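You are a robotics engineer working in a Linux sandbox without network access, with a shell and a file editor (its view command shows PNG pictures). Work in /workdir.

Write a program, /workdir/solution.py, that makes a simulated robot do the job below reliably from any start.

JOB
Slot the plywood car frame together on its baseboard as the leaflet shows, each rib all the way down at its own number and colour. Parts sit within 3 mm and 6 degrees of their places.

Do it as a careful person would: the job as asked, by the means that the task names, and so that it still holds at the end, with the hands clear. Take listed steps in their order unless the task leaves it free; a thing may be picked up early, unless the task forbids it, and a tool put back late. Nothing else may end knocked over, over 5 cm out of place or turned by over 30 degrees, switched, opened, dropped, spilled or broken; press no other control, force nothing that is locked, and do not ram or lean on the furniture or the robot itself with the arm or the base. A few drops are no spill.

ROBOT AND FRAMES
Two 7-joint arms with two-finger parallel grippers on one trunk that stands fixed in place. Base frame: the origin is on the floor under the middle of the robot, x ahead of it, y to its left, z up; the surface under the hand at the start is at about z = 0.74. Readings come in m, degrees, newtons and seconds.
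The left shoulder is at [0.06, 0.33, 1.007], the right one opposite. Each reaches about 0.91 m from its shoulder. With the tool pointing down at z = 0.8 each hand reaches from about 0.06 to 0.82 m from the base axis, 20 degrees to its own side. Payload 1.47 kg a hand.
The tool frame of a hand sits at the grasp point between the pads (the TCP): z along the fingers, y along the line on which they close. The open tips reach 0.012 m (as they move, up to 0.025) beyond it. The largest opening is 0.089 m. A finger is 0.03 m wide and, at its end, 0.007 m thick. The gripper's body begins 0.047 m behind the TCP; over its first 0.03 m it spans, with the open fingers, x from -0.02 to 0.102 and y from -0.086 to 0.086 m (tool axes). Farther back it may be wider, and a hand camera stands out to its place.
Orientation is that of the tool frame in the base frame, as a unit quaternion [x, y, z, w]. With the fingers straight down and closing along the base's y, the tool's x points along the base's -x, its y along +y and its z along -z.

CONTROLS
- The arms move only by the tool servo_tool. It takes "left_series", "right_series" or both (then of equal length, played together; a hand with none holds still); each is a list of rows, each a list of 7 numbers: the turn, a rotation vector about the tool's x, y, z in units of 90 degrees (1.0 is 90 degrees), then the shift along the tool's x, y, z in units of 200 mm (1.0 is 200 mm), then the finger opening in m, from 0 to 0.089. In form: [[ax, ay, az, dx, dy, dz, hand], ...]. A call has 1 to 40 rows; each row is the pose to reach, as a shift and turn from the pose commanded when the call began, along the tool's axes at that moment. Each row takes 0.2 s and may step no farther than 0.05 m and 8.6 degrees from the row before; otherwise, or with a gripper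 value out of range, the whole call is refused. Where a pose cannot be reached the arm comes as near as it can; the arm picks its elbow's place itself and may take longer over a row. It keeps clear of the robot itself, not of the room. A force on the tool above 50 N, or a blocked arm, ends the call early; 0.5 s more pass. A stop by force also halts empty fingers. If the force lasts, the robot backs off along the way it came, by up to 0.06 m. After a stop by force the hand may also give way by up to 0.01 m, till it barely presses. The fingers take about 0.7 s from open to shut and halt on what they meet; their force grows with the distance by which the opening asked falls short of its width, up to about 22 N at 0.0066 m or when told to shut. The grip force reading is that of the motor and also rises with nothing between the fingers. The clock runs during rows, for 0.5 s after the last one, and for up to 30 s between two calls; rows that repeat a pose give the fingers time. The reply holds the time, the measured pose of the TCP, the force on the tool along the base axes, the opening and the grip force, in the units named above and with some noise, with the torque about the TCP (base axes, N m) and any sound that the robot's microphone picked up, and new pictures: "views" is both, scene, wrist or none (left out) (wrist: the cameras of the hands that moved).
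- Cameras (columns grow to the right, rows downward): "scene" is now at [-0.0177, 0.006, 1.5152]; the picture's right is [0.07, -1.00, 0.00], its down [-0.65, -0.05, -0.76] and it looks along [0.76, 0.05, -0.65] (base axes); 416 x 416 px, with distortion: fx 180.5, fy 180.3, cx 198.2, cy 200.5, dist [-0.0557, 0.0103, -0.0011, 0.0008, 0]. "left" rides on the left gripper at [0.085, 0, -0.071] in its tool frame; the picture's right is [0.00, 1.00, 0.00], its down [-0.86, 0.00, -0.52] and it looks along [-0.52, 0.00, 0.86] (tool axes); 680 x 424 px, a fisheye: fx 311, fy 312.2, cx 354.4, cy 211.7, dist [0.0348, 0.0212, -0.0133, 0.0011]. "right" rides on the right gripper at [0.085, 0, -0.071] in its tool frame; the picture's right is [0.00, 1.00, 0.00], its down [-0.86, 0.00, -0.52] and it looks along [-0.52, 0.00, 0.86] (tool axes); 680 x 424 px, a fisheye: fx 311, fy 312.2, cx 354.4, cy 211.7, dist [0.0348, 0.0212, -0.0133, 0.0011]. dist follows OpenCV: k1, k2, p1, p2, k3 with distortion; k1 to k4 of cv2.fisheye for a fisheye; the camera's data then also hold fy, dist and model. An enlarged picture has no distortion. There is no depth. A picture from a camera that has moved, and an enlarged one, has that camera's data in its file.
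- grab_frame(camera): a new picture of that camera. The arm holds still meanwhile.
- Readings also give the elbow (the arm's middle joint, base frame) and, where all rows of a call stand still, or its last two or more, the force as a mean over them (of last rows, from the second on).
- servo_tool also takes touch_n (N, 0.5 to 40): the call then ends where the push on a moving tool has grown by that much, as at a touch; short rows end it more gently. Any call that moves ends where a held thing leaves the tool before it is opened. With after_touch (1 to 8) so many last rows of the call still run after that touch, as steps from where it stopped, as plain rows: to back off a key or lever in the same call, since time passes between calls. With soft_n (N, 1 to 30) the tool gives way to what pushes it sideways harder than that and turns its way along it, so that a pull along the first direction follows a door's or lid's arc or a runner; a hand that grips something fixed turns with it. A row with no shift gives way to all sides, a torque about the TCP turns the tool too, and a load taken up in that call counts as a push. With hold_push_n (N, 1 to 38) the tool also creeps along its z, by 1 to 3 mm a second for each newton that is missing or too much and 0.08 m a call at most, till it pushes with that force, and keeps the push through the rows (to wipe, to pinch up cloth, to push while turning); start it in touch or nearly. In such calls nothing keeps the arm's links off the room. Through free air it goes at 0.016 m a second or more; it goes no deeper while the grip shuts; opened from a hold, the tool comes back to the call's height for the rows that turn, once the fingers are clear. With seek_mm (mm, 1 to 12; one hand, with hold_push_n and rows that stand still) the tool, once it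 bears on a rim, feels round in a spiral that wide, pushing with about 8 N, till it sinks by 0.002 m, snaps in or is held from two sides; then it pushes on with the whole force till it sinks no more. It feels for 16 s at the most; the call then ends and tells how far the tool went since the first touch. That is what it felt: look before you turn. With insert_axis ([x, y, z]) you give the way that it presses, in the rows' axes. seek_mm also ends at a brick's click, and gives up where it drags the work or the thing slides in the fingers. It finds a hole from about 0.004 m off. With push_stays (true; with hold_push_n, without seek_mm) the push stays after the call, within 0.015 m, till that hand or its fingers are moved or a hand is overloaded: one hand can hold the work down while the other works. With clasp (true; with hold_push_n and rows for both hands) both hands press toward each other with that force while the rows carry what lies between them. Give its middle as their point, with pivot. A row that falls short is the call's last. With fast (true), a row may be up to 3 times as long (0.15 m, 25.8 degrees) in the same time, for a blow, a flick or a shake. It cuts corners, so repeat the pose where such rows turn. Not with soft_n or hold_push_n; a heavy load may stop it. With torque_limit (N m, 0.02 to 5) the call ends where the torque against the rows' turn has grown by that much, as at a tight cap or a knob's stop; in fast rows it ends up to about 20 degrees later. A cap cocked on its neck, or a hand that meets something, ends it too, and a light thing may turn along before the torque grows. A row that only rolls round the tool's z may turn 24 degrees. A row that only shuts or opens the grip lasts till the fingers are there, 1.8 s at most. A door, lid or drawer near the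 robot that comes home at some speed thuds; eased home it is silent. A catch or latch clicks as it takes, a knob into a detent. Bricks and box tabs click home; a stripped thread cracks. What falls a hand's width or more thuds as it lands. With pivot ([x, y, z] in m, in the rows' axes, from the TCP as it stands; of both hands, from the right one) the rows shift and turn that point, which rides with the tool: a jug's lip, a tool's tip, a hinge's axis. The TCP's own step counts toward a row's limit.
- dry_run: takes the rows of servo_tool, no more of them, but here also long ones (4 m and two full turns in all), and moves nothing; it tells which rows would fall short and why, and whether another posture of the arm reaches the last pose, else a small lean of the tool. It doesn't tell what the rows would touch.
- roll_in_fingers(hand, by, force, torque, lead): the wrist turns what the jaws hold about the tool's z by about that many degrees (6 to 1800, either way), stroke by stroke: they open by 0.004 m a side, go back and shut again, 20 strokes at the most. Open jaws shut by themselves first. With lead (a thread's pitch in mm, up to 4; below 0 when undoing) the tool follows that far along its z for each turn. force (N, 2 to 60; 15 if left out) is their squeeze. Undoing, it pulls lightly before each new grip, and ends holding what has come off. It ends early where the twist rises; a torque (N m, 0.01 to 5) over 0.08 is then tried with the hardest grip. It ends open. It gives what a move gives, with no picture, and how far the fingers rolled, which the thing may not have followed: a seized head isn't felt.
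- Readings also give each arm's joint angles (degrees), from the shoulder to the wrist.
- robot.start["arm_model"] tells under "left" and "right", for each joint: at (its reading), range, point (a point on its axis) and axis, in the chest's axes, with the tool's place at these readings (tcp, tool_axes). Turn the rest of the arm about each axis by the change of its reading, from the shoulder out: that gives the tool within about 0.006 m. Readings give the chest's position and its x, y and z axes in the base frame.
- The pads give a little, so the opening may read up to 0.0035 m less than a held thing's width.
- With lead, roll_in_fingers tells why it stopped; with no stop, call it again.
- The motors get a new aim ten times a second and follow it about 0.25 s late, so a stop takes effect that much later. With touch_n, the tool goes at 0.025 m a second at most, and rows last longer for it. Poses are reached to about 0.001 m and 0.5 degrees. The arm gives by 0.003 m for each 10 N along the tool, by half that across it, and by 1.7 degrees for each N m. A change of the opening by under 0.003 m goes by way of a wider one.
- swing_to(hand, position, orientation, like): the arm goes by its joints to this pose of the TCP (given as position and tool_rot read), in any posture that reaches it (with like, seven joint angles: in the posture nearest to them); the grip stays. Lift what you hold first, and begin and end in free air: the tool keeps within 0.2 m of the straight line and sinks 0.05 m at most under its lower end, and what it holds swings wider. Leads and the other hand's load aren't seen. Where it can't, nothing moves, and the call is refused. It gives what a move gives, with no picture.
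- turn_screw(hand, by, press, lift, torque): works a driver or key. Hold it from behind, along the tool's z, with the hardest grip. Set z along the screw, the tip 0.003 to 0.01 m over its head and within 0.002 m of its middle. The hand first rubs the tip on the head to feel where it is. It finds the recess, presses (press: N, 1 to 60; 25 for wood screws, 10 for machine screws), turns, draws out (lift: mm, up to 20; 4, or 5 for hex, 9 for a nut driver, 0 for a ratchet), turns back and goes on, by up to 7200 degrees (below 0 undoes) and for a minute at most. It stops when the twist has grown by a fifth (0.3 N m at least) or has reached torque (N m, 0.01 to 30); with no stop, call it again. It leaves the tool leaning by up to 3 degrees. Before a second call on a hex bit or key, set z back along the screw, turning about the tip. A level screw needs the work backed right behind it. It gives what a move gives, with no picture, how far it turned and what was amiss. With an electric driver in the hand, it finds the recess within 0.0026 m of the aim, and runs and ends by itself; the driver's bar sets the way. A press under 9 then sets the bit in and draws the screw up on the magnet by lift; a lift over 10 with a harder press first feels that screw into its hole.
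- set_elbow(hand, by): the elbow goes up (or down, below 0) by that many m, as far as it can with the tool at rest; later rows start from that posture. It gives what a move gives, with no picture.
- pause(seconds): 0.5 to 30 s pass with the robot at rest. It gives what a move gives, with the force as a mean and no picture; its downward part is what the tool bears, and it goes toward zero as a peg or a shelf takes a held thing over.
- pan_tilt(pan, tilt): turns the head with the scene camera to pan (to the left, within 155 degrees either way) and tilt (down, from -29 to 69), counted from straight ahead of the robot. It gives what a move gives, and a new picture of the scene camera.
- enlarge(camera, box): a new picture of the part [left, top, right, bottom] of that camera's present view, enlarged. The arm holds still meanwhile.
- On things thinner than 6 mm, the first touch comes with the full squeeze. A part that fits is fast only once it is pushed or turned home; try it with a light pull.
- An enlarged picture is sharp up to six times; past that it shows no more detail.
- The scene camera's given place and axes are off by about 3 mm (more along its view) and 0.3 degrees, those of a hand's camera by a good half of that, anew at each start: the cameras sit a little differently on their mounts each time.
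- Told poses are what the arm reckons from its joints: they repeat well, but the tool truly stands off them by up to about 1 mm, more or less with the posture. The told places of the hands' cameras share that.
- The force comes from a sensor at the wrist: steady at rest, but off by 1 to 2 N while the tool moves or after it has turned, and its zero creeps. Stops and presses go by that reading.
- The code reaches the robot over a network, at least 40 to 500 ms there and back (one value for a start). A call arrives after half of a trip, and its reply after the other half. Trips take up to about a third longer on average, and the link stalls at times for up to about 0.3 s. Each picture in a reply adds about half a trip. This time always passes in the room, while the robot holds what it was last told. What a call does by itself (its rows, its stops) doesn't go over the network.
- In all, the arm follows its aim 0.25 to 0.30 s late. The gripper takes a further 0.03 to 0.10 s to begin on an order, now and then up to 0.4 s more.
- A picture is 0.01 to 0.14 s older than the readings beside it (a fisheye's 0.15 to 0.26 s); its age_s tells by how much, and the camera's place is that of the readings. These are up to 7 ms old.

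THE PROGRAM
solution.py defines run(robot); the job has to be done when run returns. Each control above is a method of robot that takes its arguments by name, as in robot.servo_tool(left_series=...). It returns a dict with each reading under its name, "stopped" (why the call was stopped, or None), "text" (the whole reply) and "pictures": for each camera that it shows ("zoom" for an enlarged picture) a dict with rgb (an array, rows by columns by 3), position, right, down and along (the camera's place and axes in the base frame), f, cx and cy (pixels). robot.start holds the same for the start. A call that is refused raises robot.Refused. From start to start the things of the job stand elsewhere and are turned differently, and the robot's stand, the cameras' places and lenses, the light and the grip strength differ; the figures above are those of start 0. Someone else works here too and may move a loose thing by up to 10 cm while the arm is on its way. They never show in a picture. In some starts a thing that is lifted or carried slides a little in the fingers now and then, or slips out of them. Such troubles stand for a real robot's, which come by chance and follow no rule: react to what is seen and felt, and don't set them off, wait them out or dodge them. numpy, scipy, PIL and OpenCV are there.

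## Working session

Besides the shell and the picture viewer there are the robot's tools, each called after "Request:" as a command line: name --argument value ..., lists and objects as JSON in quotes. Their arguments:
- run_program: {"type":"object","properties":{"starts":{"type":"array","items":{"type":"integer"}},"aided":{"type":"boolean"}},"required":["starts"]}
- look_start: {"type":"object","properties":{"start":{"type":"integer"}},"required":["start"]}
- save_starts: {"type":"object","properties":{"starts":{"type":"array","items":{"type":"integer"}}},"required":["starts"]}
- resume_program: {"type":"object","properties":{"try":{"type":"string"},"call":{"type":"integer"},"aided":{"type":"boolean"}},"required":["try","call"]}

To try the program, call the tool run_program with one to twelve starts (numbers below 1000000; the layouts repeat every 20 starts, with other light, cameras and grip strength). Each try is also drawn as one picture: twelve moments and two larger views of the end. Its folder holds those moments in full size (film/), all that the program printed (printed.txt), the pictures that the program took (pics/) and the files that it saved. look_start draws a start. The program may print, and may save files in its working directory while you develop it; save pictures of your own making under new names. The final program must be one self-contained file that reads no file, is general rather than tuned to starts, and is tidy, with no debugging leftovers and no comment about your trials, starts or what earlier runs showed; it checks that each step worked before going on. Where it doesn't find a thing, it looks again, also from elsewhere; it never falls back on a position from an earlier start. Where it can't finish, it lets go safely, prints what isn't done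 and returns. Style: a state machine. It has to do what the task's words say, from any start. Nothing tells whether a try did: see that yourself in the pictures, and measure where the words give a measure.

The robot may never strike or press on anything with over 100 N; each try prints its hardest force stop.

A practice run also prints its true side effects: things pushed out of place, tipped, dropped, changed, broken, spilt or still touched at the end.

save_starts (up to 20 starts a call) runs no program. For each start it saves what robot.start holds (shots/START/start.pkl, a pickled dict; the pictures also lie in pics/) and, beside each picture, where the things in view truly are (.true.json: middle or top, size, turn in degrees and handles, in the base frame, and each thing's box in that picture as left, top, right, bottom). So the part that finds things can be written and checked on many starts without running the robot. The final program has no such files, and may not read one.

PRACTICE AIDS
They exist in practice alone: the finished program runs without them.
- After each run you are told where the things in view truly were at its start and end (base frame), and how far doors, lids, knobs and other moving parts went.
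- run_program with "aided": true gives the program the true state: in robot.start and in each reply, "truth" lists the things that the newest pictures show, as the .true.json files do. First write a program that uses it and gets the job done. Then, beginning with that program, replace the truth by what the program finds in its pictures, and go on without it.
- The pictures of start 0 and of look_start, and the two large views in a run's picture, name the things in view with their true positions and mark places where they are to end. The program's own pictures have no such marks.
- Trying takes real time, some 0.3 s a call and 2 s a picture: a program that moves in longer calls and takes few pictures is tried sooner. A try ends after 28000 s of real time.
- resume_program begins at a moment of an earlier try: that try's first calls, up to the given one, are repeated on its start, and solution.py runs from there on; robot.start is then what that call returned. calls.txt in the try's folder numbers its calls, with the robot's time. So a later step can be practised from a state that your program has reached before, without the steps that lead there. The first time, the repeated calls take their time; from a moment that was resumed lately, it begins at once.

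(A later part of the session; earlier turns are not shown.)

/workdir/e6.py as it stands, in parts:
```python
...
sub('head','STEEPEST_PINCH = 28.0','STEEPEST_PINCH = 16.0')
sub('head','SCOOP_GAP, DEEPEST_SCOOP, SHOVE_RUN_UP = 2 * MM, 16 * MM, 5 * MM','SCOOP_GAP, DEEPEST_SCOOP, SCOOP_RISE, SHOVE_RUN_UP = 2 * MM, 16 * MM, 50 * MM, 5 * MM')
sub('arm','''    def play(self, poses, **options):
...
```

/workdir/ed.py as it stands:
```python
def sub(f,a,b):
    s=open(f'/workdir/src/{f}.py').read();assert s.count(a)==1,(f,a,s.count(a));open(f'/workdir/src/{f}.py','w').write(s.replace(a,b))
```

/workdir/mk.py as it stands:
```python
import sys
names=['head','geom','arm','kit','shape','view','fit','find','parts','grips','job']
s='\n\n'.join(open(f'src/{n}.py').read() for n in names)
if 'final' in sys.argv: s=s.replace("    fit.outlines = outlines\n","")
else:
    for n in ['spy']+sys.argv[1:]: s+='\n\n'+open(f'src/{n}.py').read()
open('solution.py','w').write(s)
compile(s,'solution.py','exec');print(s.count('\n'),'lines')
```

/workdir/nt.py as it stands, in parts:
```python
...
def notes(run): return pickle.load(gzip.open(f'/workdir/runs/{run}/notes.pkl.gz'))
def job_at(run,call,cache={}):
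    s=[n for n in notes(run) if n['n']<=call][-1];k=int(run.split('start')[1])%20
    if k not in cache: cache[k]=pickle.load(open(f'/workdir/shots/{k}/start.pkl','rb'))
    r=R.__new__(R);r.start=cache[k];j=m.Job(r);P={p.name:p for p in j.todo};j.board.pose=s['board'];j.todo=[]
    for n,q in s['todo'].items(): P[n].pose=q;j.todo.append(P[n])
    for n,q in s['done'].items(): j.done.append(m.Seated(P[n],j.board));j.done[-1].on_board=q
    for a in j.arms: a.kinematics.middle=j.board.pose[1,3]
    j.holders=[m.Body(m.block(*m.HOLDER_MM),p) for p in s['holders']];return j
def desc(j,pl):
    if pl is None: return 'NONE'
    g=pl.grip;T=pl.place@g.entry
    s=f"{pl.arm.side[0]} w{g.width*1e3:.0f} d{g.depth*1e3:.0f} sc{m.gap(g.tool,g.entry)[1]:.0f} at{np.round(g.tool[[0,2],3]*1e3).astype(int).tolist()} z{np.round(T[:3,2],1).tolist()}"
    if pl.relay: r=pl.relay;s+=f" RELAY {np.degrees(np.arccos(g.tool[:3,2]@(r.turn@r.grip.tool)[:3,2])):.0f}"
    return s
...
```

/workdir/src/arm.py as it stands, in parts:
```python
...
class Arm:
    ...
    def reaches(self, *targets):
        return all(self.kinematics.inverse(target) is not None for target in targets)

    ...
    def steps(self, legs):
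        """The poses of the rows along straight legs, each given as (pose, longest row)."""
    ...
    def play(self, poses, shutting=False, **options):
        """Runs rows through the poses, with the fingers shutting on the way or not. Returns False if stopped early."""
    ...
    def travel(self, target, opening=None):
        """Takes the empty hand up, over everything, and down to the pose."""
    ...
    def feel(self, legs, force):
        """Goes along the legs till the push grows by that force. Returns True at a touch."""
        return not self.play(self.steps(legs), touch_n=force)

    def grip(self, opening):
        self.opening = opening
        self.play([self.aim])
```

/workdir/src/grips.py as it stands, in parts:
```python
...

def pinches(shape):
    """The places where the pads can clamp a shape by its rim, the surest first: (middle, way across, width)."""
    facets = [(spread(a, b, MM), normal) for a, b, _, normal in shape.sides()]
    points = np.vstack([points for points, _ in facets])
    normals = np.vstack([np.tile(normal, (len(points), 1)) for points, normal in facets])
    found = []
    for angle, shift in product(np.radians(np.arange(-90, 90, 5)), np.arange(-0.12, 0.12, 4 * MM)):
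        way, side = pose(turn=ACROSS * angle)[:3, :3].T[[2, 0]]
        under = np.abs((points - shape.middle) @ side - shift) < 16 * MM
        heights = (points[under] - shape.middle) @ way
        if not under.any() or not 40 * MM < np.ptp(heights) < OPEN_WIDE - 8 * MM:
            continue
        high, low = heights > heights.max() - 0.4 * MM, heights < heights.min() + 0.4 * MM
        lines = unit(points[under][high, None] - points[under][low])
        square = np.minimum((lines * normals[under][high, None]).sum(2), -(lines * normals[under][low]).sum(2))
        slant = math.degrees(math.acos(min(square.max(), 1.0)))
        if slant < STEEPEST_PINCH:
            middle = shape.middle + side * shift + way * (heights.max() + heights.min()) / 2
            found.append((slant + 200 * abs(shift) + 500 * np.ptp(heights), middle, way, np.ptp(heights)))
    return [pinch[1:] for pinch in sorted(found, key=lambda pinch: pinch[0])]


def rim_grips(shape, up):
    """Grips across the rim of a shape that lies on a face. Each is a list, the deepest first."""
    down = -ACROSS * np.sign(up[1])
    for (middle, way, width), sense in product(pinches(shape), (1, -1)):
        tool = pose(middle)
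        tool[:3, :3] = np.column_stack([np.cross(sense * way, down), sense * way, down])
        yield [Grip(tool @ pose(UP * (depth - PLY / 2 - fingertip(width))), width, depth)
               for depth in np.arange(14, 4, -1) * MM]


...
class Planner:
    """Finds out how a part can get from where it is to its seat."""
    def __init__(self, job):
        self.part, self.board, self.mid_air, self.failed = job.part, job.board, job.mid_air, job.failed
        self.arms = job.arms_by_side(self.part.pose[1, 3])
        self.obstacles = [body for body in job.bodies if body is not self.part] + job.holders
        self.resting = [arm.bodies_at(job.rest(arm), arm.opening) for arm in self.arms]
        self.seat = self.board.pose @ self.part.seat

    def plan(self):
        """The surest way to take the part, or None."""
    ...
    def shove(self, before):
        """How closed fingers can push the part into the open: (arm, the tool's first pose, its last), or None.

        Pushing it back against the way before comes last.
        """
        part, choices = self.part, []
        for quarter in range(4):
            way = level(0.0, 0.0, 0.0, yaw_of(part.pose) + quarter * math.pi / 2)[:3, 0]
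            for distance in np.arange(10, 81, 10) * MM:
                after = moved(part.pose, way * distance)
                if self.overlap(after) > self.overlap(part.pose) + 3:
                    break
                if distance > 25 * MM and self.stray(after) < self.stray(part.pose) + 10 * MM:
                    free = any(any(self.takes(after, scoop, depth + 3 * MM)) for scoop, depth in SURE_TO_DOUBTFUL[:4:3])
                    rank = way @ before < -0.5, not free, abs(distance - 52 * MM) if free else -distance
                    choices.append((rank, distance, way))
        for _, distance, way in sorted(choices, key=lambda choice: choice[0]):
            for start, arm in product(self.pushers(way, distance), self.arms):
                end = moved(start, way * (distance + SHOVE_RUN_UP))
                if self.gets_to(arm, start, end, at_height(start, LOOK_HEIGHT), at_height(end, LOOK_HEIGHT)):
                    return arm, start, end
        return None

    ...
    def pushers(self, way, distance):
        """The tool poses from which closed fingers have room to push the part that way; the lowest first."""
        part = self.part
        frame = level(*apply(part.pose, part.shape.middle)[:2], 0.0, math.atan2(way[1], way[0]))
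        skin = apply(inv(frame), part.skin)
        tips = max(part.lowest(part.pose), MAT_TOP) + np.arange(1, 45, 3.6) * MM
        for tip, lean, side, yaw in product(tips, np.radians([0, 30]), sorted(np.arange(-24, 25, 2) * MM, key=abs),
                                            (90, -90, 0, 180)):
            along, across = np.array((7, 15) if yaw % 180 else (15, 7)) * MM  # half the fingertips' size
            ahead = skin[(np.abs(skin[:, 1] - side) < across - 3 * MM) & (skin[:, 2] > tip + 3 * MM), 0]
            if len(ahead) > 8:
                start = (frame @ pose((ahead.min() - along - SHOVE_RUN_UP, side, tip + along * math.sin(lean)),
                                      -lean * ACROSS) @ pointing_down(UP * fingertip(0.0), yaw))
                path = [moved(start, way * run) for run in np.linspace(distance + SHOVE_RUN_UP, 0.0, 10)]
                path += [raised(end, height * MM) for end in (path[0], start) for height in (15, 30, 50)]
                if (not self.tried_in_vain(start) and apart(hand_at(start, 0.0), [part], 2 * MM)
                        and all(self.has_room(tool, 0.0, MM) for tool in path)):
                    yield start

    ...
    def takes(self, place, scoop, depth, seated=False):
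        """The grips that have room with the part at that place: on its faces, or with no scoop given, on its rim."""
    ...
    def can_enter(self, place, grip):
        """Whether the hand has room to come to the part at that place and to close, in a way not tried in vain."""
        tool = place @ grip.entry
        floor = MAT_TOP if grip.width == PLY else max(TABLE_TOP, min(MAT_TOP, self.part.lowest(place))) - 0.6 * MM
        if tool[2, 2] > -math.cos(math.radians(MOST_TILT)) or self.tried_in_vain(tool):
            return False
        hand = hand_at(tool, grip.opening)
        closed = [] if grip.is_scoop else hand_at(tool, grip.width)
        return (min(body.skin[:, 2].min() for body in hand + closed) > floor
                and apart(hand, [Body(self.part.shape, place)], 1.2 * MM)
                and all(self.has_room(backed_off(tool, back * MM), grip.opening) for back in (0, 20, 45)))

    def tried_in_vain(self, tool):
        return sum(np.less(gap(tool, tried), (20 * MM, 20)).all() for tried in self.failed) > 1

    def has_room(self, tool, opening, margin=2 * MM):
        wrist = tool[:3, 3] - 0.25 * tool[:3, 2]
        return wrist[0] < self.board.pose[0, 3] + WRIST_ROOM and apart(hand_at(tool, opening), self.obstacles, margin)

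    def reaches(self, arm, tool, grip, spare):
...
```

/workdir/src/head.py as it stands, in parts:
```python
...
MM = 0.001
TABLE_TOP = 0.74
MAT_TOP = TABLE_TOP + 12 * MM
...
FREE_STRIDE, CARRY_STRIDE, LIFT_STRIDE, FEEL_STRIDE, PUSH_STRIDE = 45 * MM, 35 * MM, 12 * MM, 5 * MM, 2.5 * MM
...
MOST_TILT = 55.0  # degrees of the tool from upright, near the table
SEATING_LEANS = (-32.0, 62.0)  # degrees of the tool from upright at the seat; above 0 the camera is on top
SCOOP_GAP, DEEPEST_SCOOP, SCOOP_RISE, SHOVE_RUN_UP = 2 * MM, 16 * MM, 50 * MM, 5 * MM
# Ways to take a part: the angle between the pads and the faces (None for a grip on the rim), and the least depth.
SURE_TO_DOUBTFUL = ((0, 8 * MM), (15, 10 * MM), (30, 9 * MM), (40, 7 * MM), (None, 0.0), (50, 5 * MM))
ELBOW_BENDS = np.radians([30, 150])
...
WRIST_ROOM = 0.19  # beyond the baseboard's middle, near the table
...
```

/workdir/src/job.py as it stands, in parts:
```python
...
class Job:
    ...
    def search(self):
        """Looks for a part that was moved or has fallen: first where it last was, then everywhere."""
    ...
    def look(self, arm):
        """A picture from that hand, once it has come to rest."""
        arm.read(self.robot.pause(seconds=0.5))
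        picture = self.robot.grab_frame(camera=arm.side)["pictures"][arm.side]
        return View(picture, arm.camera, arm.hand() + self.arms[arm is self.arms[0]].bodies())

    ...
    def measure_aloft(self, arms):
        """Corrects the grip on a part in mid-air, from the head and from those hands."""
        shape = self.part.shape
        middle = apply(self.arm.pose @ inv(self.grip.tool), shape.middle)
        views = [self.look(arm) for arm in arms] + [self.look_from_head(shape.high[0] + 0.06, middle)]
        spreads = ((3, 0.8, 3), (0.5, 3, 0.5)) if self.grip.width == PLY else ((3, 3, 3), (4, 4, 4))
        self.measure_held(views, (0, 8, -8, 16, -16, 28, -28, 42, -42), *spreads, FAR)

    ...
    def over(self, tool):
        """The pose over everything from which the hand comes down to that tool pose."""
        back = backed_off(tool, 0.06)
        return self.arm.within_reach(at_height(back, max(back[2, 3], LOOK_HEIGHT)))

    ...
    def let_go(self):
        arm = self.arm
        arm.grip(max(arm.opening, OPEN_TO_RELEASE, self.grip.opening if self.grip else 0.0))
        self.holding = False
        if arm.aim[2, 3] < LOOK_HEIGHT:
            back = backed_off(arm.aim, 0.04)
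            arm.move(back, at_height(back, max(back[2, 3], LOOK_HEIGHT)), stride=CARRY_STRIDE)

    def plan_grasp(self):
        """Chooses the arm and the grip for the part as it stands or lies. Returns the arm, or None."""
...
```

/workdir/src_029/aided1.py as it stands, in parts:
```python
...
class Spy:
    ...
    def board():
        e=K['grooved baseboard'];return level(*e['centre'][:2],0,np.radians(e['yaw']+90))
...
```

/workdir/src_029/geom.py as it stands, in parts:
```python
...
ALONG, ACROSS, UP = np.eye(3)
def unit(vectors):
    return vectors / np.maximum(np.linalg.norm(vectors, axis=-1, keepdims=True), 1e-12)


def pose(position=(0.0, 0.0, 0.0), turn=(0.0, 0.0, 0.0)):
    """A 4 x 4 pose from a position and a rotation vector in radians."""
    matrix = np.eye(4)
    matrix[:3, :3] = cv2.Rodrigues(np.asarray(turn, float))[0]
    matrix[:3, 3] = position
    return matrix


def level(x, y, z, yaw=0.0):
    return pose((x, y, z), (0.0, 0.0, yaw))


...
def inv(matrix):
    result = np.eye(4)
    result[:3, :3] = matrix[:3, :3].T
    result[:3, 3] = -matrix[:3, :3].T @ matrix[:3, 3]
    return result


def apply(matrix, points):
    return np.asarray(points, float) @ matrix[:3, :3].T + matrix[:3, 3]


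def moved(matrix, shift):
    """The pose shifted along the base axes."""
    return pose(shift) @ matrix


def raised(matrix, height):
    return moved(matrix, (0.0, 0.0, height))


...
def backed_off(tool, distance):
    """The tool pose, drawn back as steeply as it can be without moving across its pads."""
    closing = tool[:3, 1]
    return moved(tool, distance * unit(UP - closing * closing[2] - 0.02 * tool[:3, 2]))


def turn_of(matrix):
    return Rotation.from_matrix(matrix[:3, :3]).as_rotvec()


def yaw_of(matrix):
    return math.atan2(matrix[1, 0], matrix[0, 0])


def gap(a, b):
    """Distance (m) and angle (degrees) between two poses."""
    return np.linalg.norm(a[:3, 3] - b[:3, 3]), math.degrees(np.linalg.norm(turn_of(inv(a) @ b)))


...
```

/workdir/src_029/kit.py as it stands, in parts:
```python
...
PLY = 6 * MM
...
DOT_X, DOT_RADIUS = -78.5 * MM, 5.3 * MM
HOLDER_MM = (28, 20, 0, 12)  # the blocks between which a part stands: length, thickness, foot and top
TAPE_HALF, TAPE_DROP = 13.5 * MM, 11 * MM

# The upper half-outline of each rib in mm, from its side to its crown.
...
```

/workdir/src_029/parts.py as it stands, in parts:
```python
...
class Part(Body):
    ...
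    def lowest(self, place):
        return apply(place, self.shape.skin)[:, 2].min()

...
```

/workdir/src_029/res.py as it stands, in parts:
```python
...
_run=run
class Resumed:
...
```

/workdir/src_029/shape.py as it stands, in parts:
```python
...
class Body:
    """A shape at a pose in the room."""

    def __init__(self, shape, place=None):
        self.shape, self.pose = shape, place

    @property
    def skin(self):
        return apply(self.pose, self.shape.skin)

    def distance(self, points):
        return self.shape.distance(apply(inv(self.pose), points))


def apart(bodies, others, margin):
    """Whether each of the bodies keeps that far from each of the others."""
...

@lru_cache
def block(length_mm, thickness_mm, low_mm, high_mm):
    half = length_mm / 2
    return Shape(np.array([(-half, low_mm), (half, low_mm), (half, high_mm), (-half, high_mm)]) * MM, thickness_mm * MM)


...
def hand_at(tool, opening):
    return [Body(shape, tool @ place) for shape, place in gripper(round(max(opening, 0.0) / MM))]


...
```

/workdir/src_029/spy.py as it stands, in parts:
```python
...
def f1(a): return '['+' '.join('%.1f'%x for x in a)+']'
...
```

View /workdir/v/a.png

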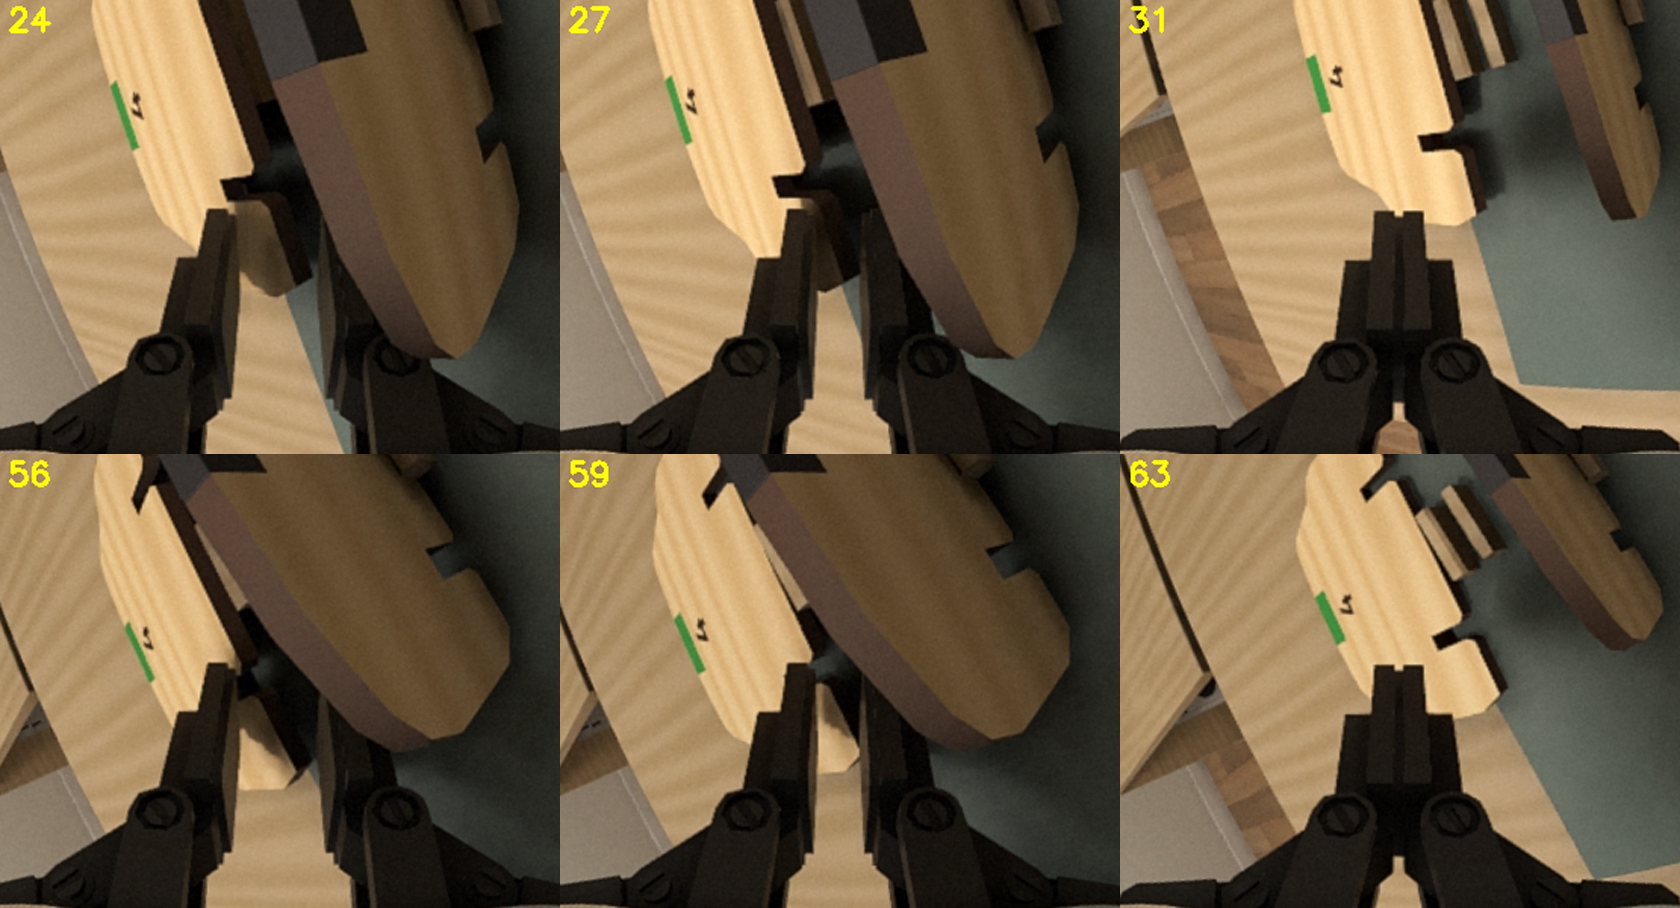

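```bash
cd /workdir && python - <<'E'
from ed import sub
sub('grips','/ math.cos(angle) + 8 * MM','/ math.cos(angle) + 2 * SCOOP_GAP')
sub('exp','VARIANTS=(2,2,4,0,None,2)','VARIANTS=(None,3,None,3,None,3)')
sub('exp','G.opening-.008-adv*MM);w0=(round(G.opening*1e3-8,1)','G.opening-.004-adv*MM);w0=(round(float(G.opening)*1e3-4,1)')
E
python mk.py res exp
```

```text
2032 lines
```

Request:
resume_program --try "029_start93" --call 218 --aided true

```text
start 93: the program ran to its end; ended at 745 s after 145 calls; force stops 0; side effects: none; picture: runs/033_start93/film.png
truly, at the start (base frame, m): side profile middle [0.703, 0.345, 0.803], turned -90.0 degrees; side profile middle [0.703, -0.035, 0.803], turned -90.0 degrees; red taped rib middle [0.585, 0.445, 0.775], turned 0.0 degrees; orange taped rib middle [0.585, -0.18, 0.78], turned 0.0 degrees; yellow taped rib middle [0.585, -0.09, 0.784], turned 0.0 degrees; green taped rib middle [0.585, 0.535, 0.796], turned 0.0 degrees; teal taped rib middle [0.585, -0.135, 0.8], turned 0.0 degrees; blue taped rib middle [0.585, 0.4, 0.797], turned 0.0 degrees; purple taped rib middle [0.585, -0.225, 0.789], turned 0.0 degrees; black taped rib middle [0.585, 0.49, 0.784], turned 0.0 degrees; grooved baseboard middle [0.55, 0.155, 0.762], turned -90.0 degrees
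truly, at the end (base frame, m): side profile middle [0.516, 0.155, 0.815], turned -90.0 degrees; side profile middle [0.584, 0.156, 0.815], turned -90.0 degrees; red taped rib middle [0.55, 0.015, 0.795], turned 0.0 degrees; orange taped rib middle [0.55, 0.056, 0.8], turned 0.0 degrees; yellow taped rib middle [0.551, 0.096, 0.804], turned 0.0 degrees; green taped rib middle [0.614, 0.58, 0.756], turned -34.0 degrees; teal taped rib middle [0.585, -0.135, 0.8], turned 0.0 degrees; blue taped rib middle [0.585, 0.4, 0.797], turned 0.0 degrees; purple taped rib middle [0.585, -0.225, 0.789], turned 0.0 degrees; black taped rib middle [0.585, 0.49, 0.784], turned 0.0 degrees; grooved baseboard middle [0.55, 0.155, 0.762], turned -90.0 degrees; frame board middle [0.585, 0.155, 0.752], turned -90.0 degrees
RESULT sq None scoop 40 depth 8 at [68.5 0.0 -14.2] tilt 106 False 0.3 (14.1, 0.0, 18.6) True w 0.0 None call 33
RESULT sq 3 scoop 40 depth 8 at [-62.7 0.0 -15.7] tilt 107 True 1.1 (15.0, 0.0124, 0.8) True w 0.0 None call 65
RESULT sq None scoop 40 depth 8 at [63.0 0.0 -16.7] tilt 107 False 0.7 (14.1, 0.0, 18.7) True w 0.0 None call 97
RESULT sq 3 scoop 50 depth 6 at [-65.2 0.0 -20.7] tilt 105 False 0.5 (15.9, 0.0132, 0.3) True w 0.0 None call 130
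RESULT no grasp
0-14 393s search>locate green l sh[0.06, 0.8, 0.81, 0.79, 0.35, 0.4] part[0.6 -0.1 -0.4 0.2 -1.0]
14-21 433s locate>grasp green l sh[] part[0.8 -0.2 -0.1 0.2 -0.9]
   STOP 25 453.5 row 1 (left hand): the held thing left the tool; the comman
RESULT sq None scoop 40 depth 8 at [68.5 0.0 -14.2] tilt 106 False 0.3 (14.1, 0.0, 18.6) True w 0.0 None call 33
33-46 480s search>locate green l sh[0.09, 0.82, 0.8, 0.82, 0.41, 0.39] part[0.5 -0.4 -0.8 -0.5 -1.2]
46-53 520s locate>grasp green l sh[] part[0.6 -0.5 -0.5 -0.5 -1.1]
RESULT sq 3 scoop 40 depth 8 at [-62.7 0.0 -15.7] tilt 107 True 1.1 (15.0, 0.0124, 0.8) True w 0.0 None call 65
65-78 566s search>locate green l sh[0.05, 0.8, 0.8, 0.8, 0.4, 0.46] part[0.4 -0.6 -0.1 0.2 -0.5]
78-85 605s locate>grasp green l sh[] part[0.5 -0.6 0.3 0.2 -0.4]
RESULT sq None scoop 40 depth 8 at [63.0 0.0 -16.7] tilt 107 False 0.7 (14.1, 0.0, 18.7) True w 0.0 None call 97
97-110 651s search>locate green l sh[0.12, 0.85, 0.84, 0.85, 0.48, 0.4] part[0.9 -0.2 -0.6 0.4 -0.7]
110-117 692s locate>grasp green l sh[] part[0.9 -0.1 -0.7 0.4 -0.5]
RESULT sq 3 scoop 50 depth 6 at [-65.2 0.0 -20.7] tilt 105 False 0.5 (15.9, 0.0132, 0.3) True w 0.0 None call 130
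130-145 745s search>locate green l sh[0.15, 0.84, 0.84, 0.84, 0.52, 0.46] part[0.4 -0.0 0.1 0.3 -0.6]
145-145 745s locate>shove green l sh[] part[0.4 -0.0 0.1 0.3 -0.6]
```

```bash
cd /workdir && python mkres2.py 028_start43:133 026_start18:243 029_start93:218 && cat > src/exp.py <<'E'
VARIANTS='ABCABCABCABC'
def EXPERIMENT(job,spy):
    def go():
        global SURE_TO_DOUBTFUL
        SURE_TO_DOUBTFUL=((30, 9 * MM), (40, 7 * MM))
        part=job.part
        for v in VARIANTS:
            job.failed=[];job.tries=0;job.search();arm=job.plan_grasp()
            if arm is None: print('RESULT no grasp');return
            G=job.grip;P=part.pose;tool=P@G.entry;G0=G.tool.copy();arm.travel(job.over(tool),G.opening)
            t=arm.feel([(backed_off(tool,.04),FEEL_STRIDE),(tool,FEEL_STRIDE)],4);sh=gap(arm.pose,tool)[0];job.look(arm);at=arm.aim
            if v=='C':
                arm.feel([(moved(at,.04*UP+.028*unit(at[:3,2]*(1,1,0))),FEEL_STRIDE)],4);job.look(arm);arm.grip(0);w0=arm.width
            else:
                arm.grip(0 if v=='A' else G.opening-.007);w0=(arm.width,spy.last[arm.side+'_grasp_force']);job.look(arm)
            arm.play(arm.steps([(raised(arm.aim,SCOOP_RISE),FEEL_STRIDE)]),True,touch_n=8);arm.grip(0);job.look(arm);w=arm.width;d=None;n=spy.n
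            if w>.003:
                job.holding=True
                try: job.measure_aloft([arm]);d=inv(G0)@G.tool;d=f1(d[:3,3]*1e3)+f1(np.degrees(turn_of(d)))
                except Trouble as e: d='?'
                arm.feel([(raised(at,.05),FEEL_STRIDE),(raised(at,.004),FEEL_STRIDE)],3)
            job.let_go();part.pose=P
            print('RESULT',v,'sc',round(gap(G0,G.entry)[1]),'d',round(G.depth*1e3),'slope',round(math.degrees(math.acos(abs(at[2,1])))),'at',f1(G0[[0,2],3]*1e3),'tilt',round(math.degrees(math.acos(P[2,2]))),t,round(sh*1e3,1),round(float(G.opening)*1e3-4,1),w0,'w',w,d,'call',n)
    job.survey=go;go.__name__='survey'
def run(robot): _run(Resumed(robot))
E
python mk.py res exp
```

```text
028_start43 red rib call 133
026_start18 green rib call 243
029_start93 green rib call 218
2038 lines
```

Request:
resume_program --try "026_start18" --call 243 --aided true

```text
start 18: the program ran to its end; ended at 1103 s after 291 calls; force stops 0; side effects: none; picture: runs/034_start18/film.png
truly, at the start (base frame, m): side profile middle [0.653, 0.295, 0.803], turned -90.0 degrees; side profile middle [0.653, -0.085, 0.803], turned -90.0 degrees; red taped rib middle [0.535, 0.395, 0.775], turned 0.0 degrees; orange taped rib middle [0.535, -0.23, 0.78], turned 0.0 degrees; yellow taped rib middle [0.535, -0.14, 0.784], turned 0.0 degrees; green taped rib middle [0.535, 0.485, 0.796], turned 0.0 degrees; teal taped rib middle [0.535, -0.185, 0.8], turned 0.0 degrees; blue taped rib middle [0.535, 0.35, 0.797], turned 0.0 degrees; purple taped rib middle [0.535, -0.275, 0.789], turned 0.0 degrees; black taped rib middle [0.535, 0.44, 0.784], turned 0.0 degrees; grooved baseboard middle [0.5, 0.105, 0.762], turned -90.0 degrees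; frame board middle [0.535, 0.105, 0.752], turned -90.0 degrees
truly, at the end (base frame, m): side profile middle [0.466, 0.105, 0.815], turned -90.0 degrees; side profile middle [0.534, 0.105, 0.815], turned -90.0 degrees; red taped rib middle [0.501, -0.035, 0.795], turned 0.0 degrees; orange taped rib middle [0.534, -0.25, 0.777], turned 0.0 degrees; yellow taped rib middle [0.501, 0.045, 0.804], turned 0.0 degrees; green taped rib middle [0.477, 0.431, 0.766], turned -2.0 degrees; teal taped rib middle [0.535, -0.185, 0.8], turned 0.0 degrees; blue taped rib middle [0.535, 0.345, 0.797], turned 0.0 degrees; purple taped rib middle [0.535, -0.279, 0.789], turned 0.0 degrees; black taped rib middle [0.535, 0.469, 0.769], turned 2.0 degrees; grooved baseboard middle [0.5, 0.105, 0.762], turned -90.0 degrees; frame board middle [0.535, 0.105, 0.752], turned -90.0 degrees
RESULT A sc 30 d 16 slope 37 at [-77.4 0.4] tilt 98 False 0.4 15.9 (0.0144, 28.1) w 0.0059 [2.3 -1.1 1.1][-0.2 -3.3 -0.3] call 25
RESULT B sc 30 d 16 slope 54 at [-77.4 0.4] tilt 116 False 0.2 15.9 (0.0151, 4.5) w 0.0072 ? call 57
RESULT C sc 30 d 16 slope 54 at [-77.4 0.4] tilt 117 False 0.9 15.9 0.0059 w 0.0059 [-12.6 -0.8 3.9][-0.1 2.1 -0.2] call 90
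RESULT A sc 30 d 16 slope 79 at [15.0 -11.5] tilt 137 False 0.8 15.9 (0.014, 27.6) w 0.0059 [2.6 -1.4 2.3][-0.3 -7.6 -0.1] call 123
RESULT B sc 30 d 16 slope 74 at [0.0 -9.2] tilt 161 False 0.5 15.9 (0.0157, 5.9) w 0.0 None call 171
RESULT C sc 30 d 16 slope 80 at [0.0 -9.2] tilt 160 False 0.6 15.9 0.0 w 0.0 None call 199
RESULT A sc 30 d 16 slope 89 at [0.0 -9.2] tilt 151 False 0.3 15.9 (0.0121, 28.5) w 0.0065 [0.5 -1.9 2.0][-1.2 0.3 0.0] call 224
RESULT B sc 30 d 16 slope 77 at [0.0 -9.2] tilt 159 False 0.3 15.9 (0.0148, 3.5) w 0.0059 [0.1 0.8 0.6][0.2 0.5 -0.1] call 272
RESULT no grasp
```

```bash
cd /workdir && cp src_029/arm.py src/arm.py && cat > e7.py <<'E'
from ed import sub
sub('head','SCOOP_GAP, DEEPEST_SCOOP, SCOOP_RISE, SHOVE_RUN_UP = 2 * MM, 16 * MM, 50 * MM, 5 * MM','SCOOP_GAP, DEEPEST_SCOOP, SHOVE_RUN_UP = 2 * MM, 16 * MM, 5 * MM')
sub('head','(30, 9 * MM), (40, 7 * MM), (None, 0.0), (50, 5 * MM))','(30, 9 * MM), (None, 0.0), (40, 7 * MM), (50, 5 * MM))')
sub('kit','HOLDER_MM = (28, 20, 0, 12)  # the blocks between which a part stands: length, thickness, foot and top\n',
 'HOLDER_MM = (28, 20, 0, 12)  # the blocks between which a part stands: length, thickness, foot and top\nMAT_MM = (300, 820, -30, -2)  # the mat that carries them, less the gap that the hands keep from things\n')
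sub('grips','job.holders\n','job.holders + [job.mat]\n')
sub('grips','for scoop, depth in SURE_TO_DOUBTFUL[:4:3])','for scoop, depth in SURE_TO_DOUBTFUL[::4])')
sub('grips','def pinches(shape):','@lru_cache\ndef pinches(shape):')
sub('grips','np.arange(14, 4, -1) * MM]','np.arange(14, 3, -1) * MM]')
sub('grips','tips = max(part.lowest(part.pose), MAT_TOP) + np.arange','tips = max(part.lowest(part.pose), TABLE_TOP) + np.arange')
sub('grips','''        floor = MAT_TOP if grip.width == PLY else max(TABLE_TOP, min(MAT_TOP, self.part.lowest(place))) - 0.6 * MM
        if tool[2, 2] > -math.cos(math.radians(MOST_TILT)) or self.tried_in_vain(tool):
            return False
        hand = hand_at(tool, grip.opening)
        closed = [] if grip.is_scoop else hand_at(tool, grip.width)
        return (min(body.skin[:, 2].min() for body in hand + closed) > floor
                and apart(hand, [Body(self.part.shape, place)], 1.2 * MM)
                and all(self.has_room(backed_off(tool, back * MM), grip.opening) for back in (0, 20, 45)))
''','''        return (tool[2, 2] < -math.cos(math.radians(MOST_TILT)) and not self.tried_in_vain(tool)
                and all(self.has_room(backed_off(tool, back * MM), grip.opening) for back in (0, 20, 45))
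                and (grip.width == PLY or self.has_room(tool, grip.width))
                and apart(hand_at(tool, grip.opening), [Body(self.part.shape, place)], MM))
''')
sub('grips','''        wrist = tool[:3, 3] - 0.25 * tool[:3, 2]
        return wrist[0] < self.board.pose[0, 3] + WRIST_ROOM and apart(hand_at(tool, opening), self.obstacles, margin)
''','''        wrist, hand = tool[:3, 3] - 0.25 * tool[:3, 2], hand_at(tool, opening)
        return (wrist[0] < self.board.pose[0, 3] + WRIST_ROOM and all(body.skin[:, 2].min() > TABLE_TOP for body in hand)
                and apart(hand, self.obstacles, margin))
''')
sub('job','''    @property
    def mid_air(self):''','''    @property
    def mat(self):
        places = np.array([holder.pose[:2, 3] for holder in self.holders])
        return Body(block(*MAT_MM), level(np.median(places[:, 0]), places[:, 1].mean(), MAT_TOP, yaw_of(self.board.pose)))

    @property
    def mid_air(self):''')
E
python e7.py && python mk.py && sed -n 1,95p src/shape.py && cat > t51.py <<'E'
from nt import *
import time
for a in sys.argv[1:]:
    run,call=a.split(':');N=notes(run);n=[n for n in N if n['n0']>=int(call) and n['state']=='search'][0];j=job_at(run,n['n']);t=time.time();pl=m.Planner(j).plan()
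    print(a,j.part.name,desc(j,pl),round(time.time()-t,1),flush=True)
E
python t51.py 029_start93:218 029_start93:245 028_start67:108 028_start46:460 028_start64:542 028_start43:286 028_start43:133 028_start49:898 028_start71:539 028_start41:660 026_start18:615 026_start12:78
```

```text
1977 lines
# ---------------------------------------------------------------- shapes

# What an edge looks like: how much the step in red, green and blue toward its first face counts,
# and how much any step in brightness counts.
WOOD_OUTLINE, RIM_OUTLINE, WOOD_TO_RIM, WHITE_OUTLINE, MARK_OUTLINE = range(5)
EDGE_LOOKS = np.array([(1.2, 0.0, -1.2, 0.4), (0.9, -0.3, -0.9, 0.6), (0.5, 0.5, 0.0, 0.0),
                       (0.0, 0.3, 0.7, 0.0), (0.0, 0.0, 0.0, 1.0)])


def spread(a, b, spacing, margin=0.0):
    """Points along a line, about that far apart and clear of its ends."""
    a, b = np.asarray(a, float), np.asarray(b, float)
    length = np.linalg.norm(b - a)
    count = max(1, round((length - 2 * margin) / spacing))
    shares = (margin + (np.arange(count) + 0.5) / count * (length - 2 * margin)) / length
    return a + shares[:, None] * (b - a)


class Shape:
    """A flat piece: an anticlockwise outline in its x-z plane, with a thickness along its y."""

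    def __init__(self, outline, thickness):
        self.outline = np.asarray(outline, float)
        low, high = self.outline.min(0), self.outline.max(0)
        self.low = np.array([low[0], -thickness / 2, low[1]])
        self.high = np.array([high[0], thickness / 2, high[1]])
        self.middle = (self.low + self.high) / 2
        self.corner = low - 20 * MM
        cells = np.zeros(np.ceil((high - low) / MM + 41).astype(int)[::-1] * 2, np.uint8)
        cv2.fillPoly(cells, [np.round((self.outline - self.corner) / MM * 32).astype(np.int32)], 1, shift=4)
        self.signed = (cv2.distanceTransform(1 - cells, cv2.DIST_L2, 5)
                       - cv2.distanceTransform(cells, cv2.DIST_L2, 5) * (cells > 0) + 0.75 * cells) * MM / 2
        self.edges = np.zeros((0, 21))
        self.patches = np.zeros((0, 8))
        self.marks = []
        self.silhouette = None  # points just inside and just outside the outline
        rim = np.vstack([spread(a, b, 4 * MM) for a, b, _, _ in self.sides()])
        self.skin = np.vstack([rim + ACROSS * thickness / 2, rim - ACROSS * thickness / 2])

    def distance(self, points):
        """How far points in the shape's frame lie outside it; below 0 inside."""
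        cell = np.round((points[..., ::2] - self.corner) / MM * 2)
        inside = np.clip(cell, 0, np.array(self.signed.shape[::-1]) - 1)
        flat = (self.signed[inside[..., 1].astype(int), inside[..., 0].astype(int)]
                + np.abs(cell - inside).max(-1) * MM / 2)
        return np.maximum(flat, np.abs(points[..., 1]) - self.high[1])

    def hides(self, eye, points, margin):
        """Which of the points the shape, grown by the margin, hides from the eye."""
        rays = points - eye
        rays = np.where(np.abs(rays) < 1e-9, 1e-9, rays)
        a, b = (self.low - margin - eye) / rays, (self.high + margin - eye) / rays
        enter, leave = np.maximum(np.minimum(a, b).max(1), 0.0), np.minimum(np.maximum(a, b).min(1), 1.0)
        hidden = enter < leave
        shares = enter[hidden, None] + (leave - enter)[hidden, None] * np.linspace(0.03, 0.97, 9)
        hidden[hidden] = (self.distance(eye + shares[..., None] * rays[hidden, None]) < margin).any(1)
        return hidden

    def add_edge(self, points, first, second, into_first, into_second, looks):
        """An edge between two faces, given by their normals and the ways from the edge into them.

        looks is its appearance where the first face shows, where the second does, and where both do.
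        """
        columns = [np.broadcast_to(column, points.shape)
                   for column in (points, np.cross(first, into_first), first, second, into_first, into_second, looks)]
        self.edges = np.vstack([self.edges, np.hstack(columns)])

    def add_patches(self, points, normal, surface, weight):
        """Points that show that surface, and how much each counts in recognising the shape."""
        points = np.reshape(points, (-1, 3))
        rest = np.tile([*normal, list(SURFACES).index(surface), weight], (len(points), 1))
        self.patches = np.vstack([self.patches, np.hstack([points, rest])])

    def sides(self):
        """The facets of the rim: start, end, direction and outward normal."""
        corners = np.insert(self.outline, 1, 0.0, axis=1)
        for a, b in zip(corners, np.roll(corners, -1, axis=0)):
            along = unit(b - a)
            yield a, b, along, np.array([along[2], 0.0, -along[0]])


class Body:
    """A shape at a pose in the room."""

    def __init__(self, shape, place=None):
        self.shape, self.pose = shape, place

    @property
    def skin(self):
        return apply(self.pose, self.shape.skin)

    def distance(self, points):
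        return self.shape.distance(apply(inv(self.pose), points))


029_start93:218 green rib l w6 d8 sc40 at[68, -13] z[0.4, 0.5, -0.8] RELAY 160 11.0
029_start93:245 green rib NONE 12.5
028_start67:108 second side profile r w6 d10 sc40 at[0, -14] z[0.6, -0.0, -0.8] RELAY 180 10.7
028_start46:460 purple rib r w6 d10 sc30 at[46, -18] z[0.2, -0.6, -0.7] RELAY 165 7.7
028_start64:542 green rib NONE 13.4
028_start43:286 yellow rib NONE 13.6
028_start43:133 red rib l w6 d8 sc40 at[-74, 33] z[0.5, -0.5, -0.7] 7.8
028_start49:898 purple rib r w6 d8 sc40 at[-82, 50] z[0.7, -0.4, -0.6] 8.1
028_start71:539 purple rib r w75 d4 sc0 at[-28, 38] z[-0.0, -0.0, -1.0] RELAY 90 9.3
028_start41:660 black rib l w64 d4 sc0 at[-32, 32] z[0.0, 0.0, -1.0] RELAY 90 10.0
026_start18:615 purple rib NONE 11.8
026_start12:78 second side profile r w6 d10 sc40 at[0, -14] z[0.6, -0.0, -0.8] RELAY 170 9.9
```

```bash
cd /workdir && grep -n purple runs/028_start46/dev.txt | cut -c1-200 | sed -n 5,40p
```

```text
118:460-473 992s search>locate purple r sh[0.19, 0.82, 0.81, 0.81, 0.2, 0.2] part[0.4 -1.4 -0.8 0.3 -0.3]
119:473-480 1029s locate>grasp purple r sh[] part[0.6 -1.4 -0.3 0.3 0.0]
121:480-485 1052s grasp>EXC purple r sh[] w=0.0/6 at=46,-18 d=10 sc=30 lean=165 z=[0.2 -0.6 -0.7] RELAY
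122:Trouble: the fingers did not close on the purple rib.
123:485-488 1057s recover>search purple r sh[]
124:488-503 1080s search>locate purple r sh[0.21, 0.2, 0.22, 0.83, 0.83, 0.83] part[-0.3 -1.5 0.1 -0.1 0.1]
125:503-510 1117s locate>grasp purple r sh[] part[-0.2 -1.5 -0.2 -0.2 0.3]
126:510-513 1138s grasp>lift purple r sh[] w=74.0/75 at=-36,37 d=5 sc=0 lean=90 z=[-0.0 0.2 -1.0] RELAY
127:513-514 1142s lift>carry purple r sh[] w=74.0
128:514-517 1148s carry>hand_over purple r sh[] w=74.0
129:517-529 1169s hand_over>EXC purple r sh[0.26, 0.47, 0.14, 0.23, 0.14, 0.17] part[0.1 2.0 2.7 0.6 0.2] w=74.0
130:Trouble: the hand met something on its way to the purple rib.
131:529-530 1170s recover>carry purple r sh[]
132:530-531 1171s carry>hand_over purple r sh[] w=74.0
133:531-543 1191s hand_over>EXC purple r sh[0.21, 0.72, 0.19, 0.23, 0.14, 0.14] part[0.2 0.4 1.9 0.3 -0.4] w=74.0
134:Trouble: the hand met something on its way to the purple rib.
135:543-544 1192s recover>carry purple r sh[]
136:544-545 1194s carry>hand_over purple r sh[] w=74.0
137:545-557 1214s hand_over>EXC purple r sh[0.25, 0.72, 0.19, 0.23, 0.12, 0.22] part[0.9 1.3 1.7 0.5 -0.3] w=74.0
138:Trouble: the hand met something on its way to the purple rib.
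139:557-558 1216s recover>carry purple r sh[]
140:558-559 1217s carry>hand_over purple r sh[] w=74.0
141:559-571 1237s hand_over>EXC purple r sh[0.24, 0.73, 0.16, 0.14, 0.17, 0.18] part[0.5 0.8 1.5 -0.0 0.1] w=74.0
142:Trouble: the hand met something on its way to the purple rib.
143:571-572 1238s recover>put_back purple r sh[]
144:572-578 1256s put_back>search purple r sh[]
145:578-591 1274s search>locate purple r sh[0.23, 0.19, 0.8, 0.8, 0.79, 0.24] part[-0.2 -0.8 -0.0 -0.1 0.2]
146:591-598 1312s locate>grasp purple r sh[] part[-0.1 -0.8 -0.2 -0.1 0.2]
147:598-600 1332s grasp>lift purple r sh[] w=73.6/74 at=-40,37 d=9 sc=0 lean=90 z=[0.0 0.2 -1.0] RELAY
148:600-601 1336s lift>carry purple r sh[] w=73.6
150:601-605 1346s carry>hand_over purple r sh[] w=73.6
151:605-618 1371s hand_over>carry purple l sh[0.68, 0.64, 0.18, 0.17, 0.16, 0.14] part[-0.5 -0.5 -0.9 -0.4 -0.0] w=6.0
152:618-621 1376s carry>align purple l sh[] w=6.0
153:621-629 1385s align>insert purple l sh[0.76, 0.82, 0.86, 0.72, 0.73, 0.86] part[1.1 0.1 -0.0 -0.2 0.2] board[1.0 -0.0 0.2 -0.0 0.0] prof[0.3 0.1 -0.1]
154:629-630 1394s insert>release purple l sh[] short=-0.1 F=[ 0.2 -0.2  0.3]
155:630-632 1397s release>verify purple l sh[]
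```

```bash
cd /workdir && python - <<'E'
from ed import sub
sub('kit','MAT_MM = (300, 820, -30, -2)','MAT_MM = (300, 820, -30, -2.7)')
sub('grips','''        return (wrist[0] < self.board.pose[0, 3] + WRIST_ROOM and all(body.skin[:, 2].min() > TABLE_TOP for body in hand)
                and apart(hand, self.obstacles, margin))''','''        return (wrist[0] < self.board.pose[0, 3] + WRIST_ROOM
                and all(body.skin[:, 2].min() > TABLE_TOP - 0.6 * MM for body in hand)
                and apart(hand, self.obstacles, margin))''')
E
python mk.py && cat > t52.py <<'E'
from nt import *
import time
for a in sys.argv[1:]:
    run,call=a.split(':');N=notes(run);n=[n for n in N if n['n0']>=int(call) and n['state']=='search'][0];j=job_at(run,n['n']);P=m.Planner(j);pl=j.part.pose
    print(a,j.part.name,'low',round(j.part.lowest(pl),4),'mid',m.apply(pl,j.part.shape.middle),'mat',j.mat.pose[:3,3]*1e3,[q.name[:3] for q in j.todo])
    for sc,d in m.SURE_TO_DOUBTFUL:
        for k,g in enumerate(P.takes(pl,sc,d-.002 if sc else d)):
            T=pl@g.entry
            if k<9: print('  ',sc,f"w{g.width*1e3:.0f} d{g.depth*1e3:.0f} at",(g.tool[[0,2],3]*1e3).round(),'z',T[:3,2],'slope',round(np.degrees(np.arccos(abs(T[2,1])))),[P.reaches(x,T,g,0) for x in P.arms])
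E
python t52.py 029_start93:218 029_start93:245 026_start18:615 028_start67:108 028_start43:286
```

```text
1978 lines
029_start93:218 green rib low 0.7406 mid [0.59 0.58 0.76] mat [585.52 154.59 752.  ] ['gre', 'tea', 'blu', 'pur', 'bla']
   30 w6 d10 at [ 68. -12.] z [ 0.43  0.58 -0.69] slope 45 [False, False]
   30 w6 d8 at [75. -9.] z [ 0.61  0.45 -0.65] slope 43 [True, False]
   30 w6 d8 at [75. -9.] z [ 0.61  0.45 -0.65] slope 43 [False, False]
   30 w6 d10 at [ 70. -13.] z [ 0.75  0.28 -0.6 ] slope 40 [False, False]
   30 w6 d10 at [ 70. -13.] z [ 0.75  0.28 -0.6 ] slope 40 [False, False]
   40 w6 d8 at [ 68. -13.] z [ 0.38  0.46 -0.8 ] slope 54 [False, False]
   40 w6 d8 at [75. -9.] z [ 0.54  0.34 -0.77] slope 52 [True, False]
   40 w6 d8 at [75. -9.] z [ 0.54  0.34 -0.77] slope 52 [False, False]
   40 w6 d8 at [ 72. -13.] z [ 0.19  0.53 -0.82] slope 56 [True, False]
   40 w6 d8 at [ 72. -13.] z [ 0.19  0.53 -0.82] slope 56 [False, False]
   40 w6 d8 at [-72. -13.] z [-0.2   0.53 -0.82] slope 56 [True, False]
   40 w6 d8 at [-72. -13.] z [-0.2   0.53 -0.82] slope 56 [True, False]
   40 w6 d10 at [ 70. -13.] z [ 0.66  0.19 -0.73] slope 50 [False, False]
   40 w6 d10 at [ 70. -13.] z [ 0.66  0.19 -0.73] slope 50 [True, False]
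   50 w6 d10 at [ 62. -15.] z [ 0.16  0.39 -0.91] slope 66 [True, False]
   50 w6 d10 at [ 62. -15.] z [ 0.16  0.39 -0.91] slope 66 [False, False]
   50 w6 d10 at [-62. -15.] z [-0.17  0.38 -0.91] slope 66 [True, False]
   50 w6 d10 at [-62. -15.] z [-0.17  0.38 -0.91] slope 66 [False, False]
   50 w6 d10 at [ 68. -12.] z [ 0.32  0.32 -0.89] slope 64 [True, False]
   50 w6 d10 at [ 68. -12.] z [ 0.32  0.32 -0.89] slope 64 [False, False]
   50 w6 d8 at [-68. -13.] z [-0.33  0.32 -0.89] slope 64 [False, False]
   50 w6 d8 at [-68. -13.] z [-0.33  0.32 -0.89] slope 64 [False, False]
   50 w6 d10 at [ 62. -17.] z [ 0.45  0.23 -0.86] slope 62 [True, False]
029_start93:245 green rib low 0.7401 mid [0.6  0.59 0.75] mat [585.52 154.59 752.  ] ['gre', 'tea', 'blu', 'pur', 'bla']
026_start18:615 purple rib low 0.7399 mid [ 0.54 -0.32  0.75] mat [536.17 106.38 752.  ] ['pur', 'bla', 'ora']
028_start67:108 second side profile low 0.7407 mid [ 0.8  -0.05  0.76] mat [634.99 104.76 752.  ] ['sec', 'red', 'ora', 'yel', 'gre', 'tea', 'blu', 'pur', 'bla']
   40 w6 d10 at [  0. -14.] z [ 0.59 -0.01 -0.81] slope 54 [True, False]
   40 w6 d12 at [  0. -13.] z [ 0.59 -0.01 -0.81] slope 54 [True, False]
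   40 w6 d8 at [-15. -17.] z [ 0.59 -0.01 -0.81] slope 54 [True, False]
   40 w6 d12 at [ 15. -13.] z [ 0.59 -0.01 -0.81] slope 54 [True, True]
   40 w6 d12 at [-15. -13.] z [ 0.59 -0.01 -0.81] slope 54 [True, False]
   40 w6 d12 at [ 15. -13.] z [ 0.59 -0.01 -0.81] slope 54 [True, True]
   40 w6 d10 at [ -2. -17.] z [ 0.56  0.19 -0.8 ] slope 54 [True, False]
   40 w6 d10 at [  2. -17.] z [ 0.56 -0.21 -0.8 ] slope 54 [False, True]
   40 w6 d10 at [  2. -17.] z [ 0.56 -0.21 -0.8 ] slope 54 [True, True]
   50 w6 d12 at [  0. -13.] z [ 0.44 -0.01 -0.9 ] slope 64 [True, False]
   50 w6 d12 at [  0. -13.] z [ 0.44 -0.01 -0.9 ] slope 64 [True, False]
   50 w6 d12 at [-15. -13.] z [ 0.44 -0.01 -0.9 ] slope 64 [True, False]
   50 w6 d12 at [ 15. -13.] z [ 0.44 -0.01 -0.9 ] slope 64 [True, True]
   50 w6 d12 at [-15. -13.] z [ 0.44 -0.01 -0.9 ] slope 64 [True, False]
   50 w6 d12 at [ 15. -13.] z [ 0.44 -0.01 -0.9 ] slope 64 [True, True]
   50 w6 d10 at [ -2. -17.] z [ 0.42  0.16 -0.89] slope 64 [True, False]
   50 w6 d10 at [ -2. -17.] z [ 0.42  0.16 -0.89] slope 64 [True, False]
   50 w6 d10 at [  2. -17.] z [ 0.41 -0.17 -0.89] slope 64 [True, True]
028_start43:286 yellow rib low 0.73 mid [ 0.4  -0.13  0.75] mat [585.93   5.18 752.  ] ['yel', 'gre', 'tea', 'blu', 'pur', 'bla']
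   None w65 d4 at [ 8. 32.] z [ 0.21 -0.   -0.98] slope 83 [False, True]
   None w65 d4 at [ 8. 32.] z [ 0.21 -0.   -0.98] slope 83 [False, True]
   None w65 d5 at [12. 32.] z [ 0.21 -0.   -0.98] slope 83 [False, True]
   None w65 d5 at [12. 32.] z [ 0.21 -0.   -0.98] slope 83 [False, True]
   None w65 d6 at [16. 32.] z [ 0.21 -0.   -0.98] slope 83 [False, True]
   None w65 d6 at [16. 32.] z [ 0.21 -0.   -0.98] slope 83 [False, True]
   None w65 d6 at [20. 32.] z [ 0.21 -0.   -0.98] slope 83 [False, True]
   None w65 d6 at [20. 32.] z [ 0.21 -0.   -0.98] slope 83 [False, True]
   None w65 d7 at [24. 32.] z [ 0.21 -0.   -0.98] slope 83 [False, True]
```

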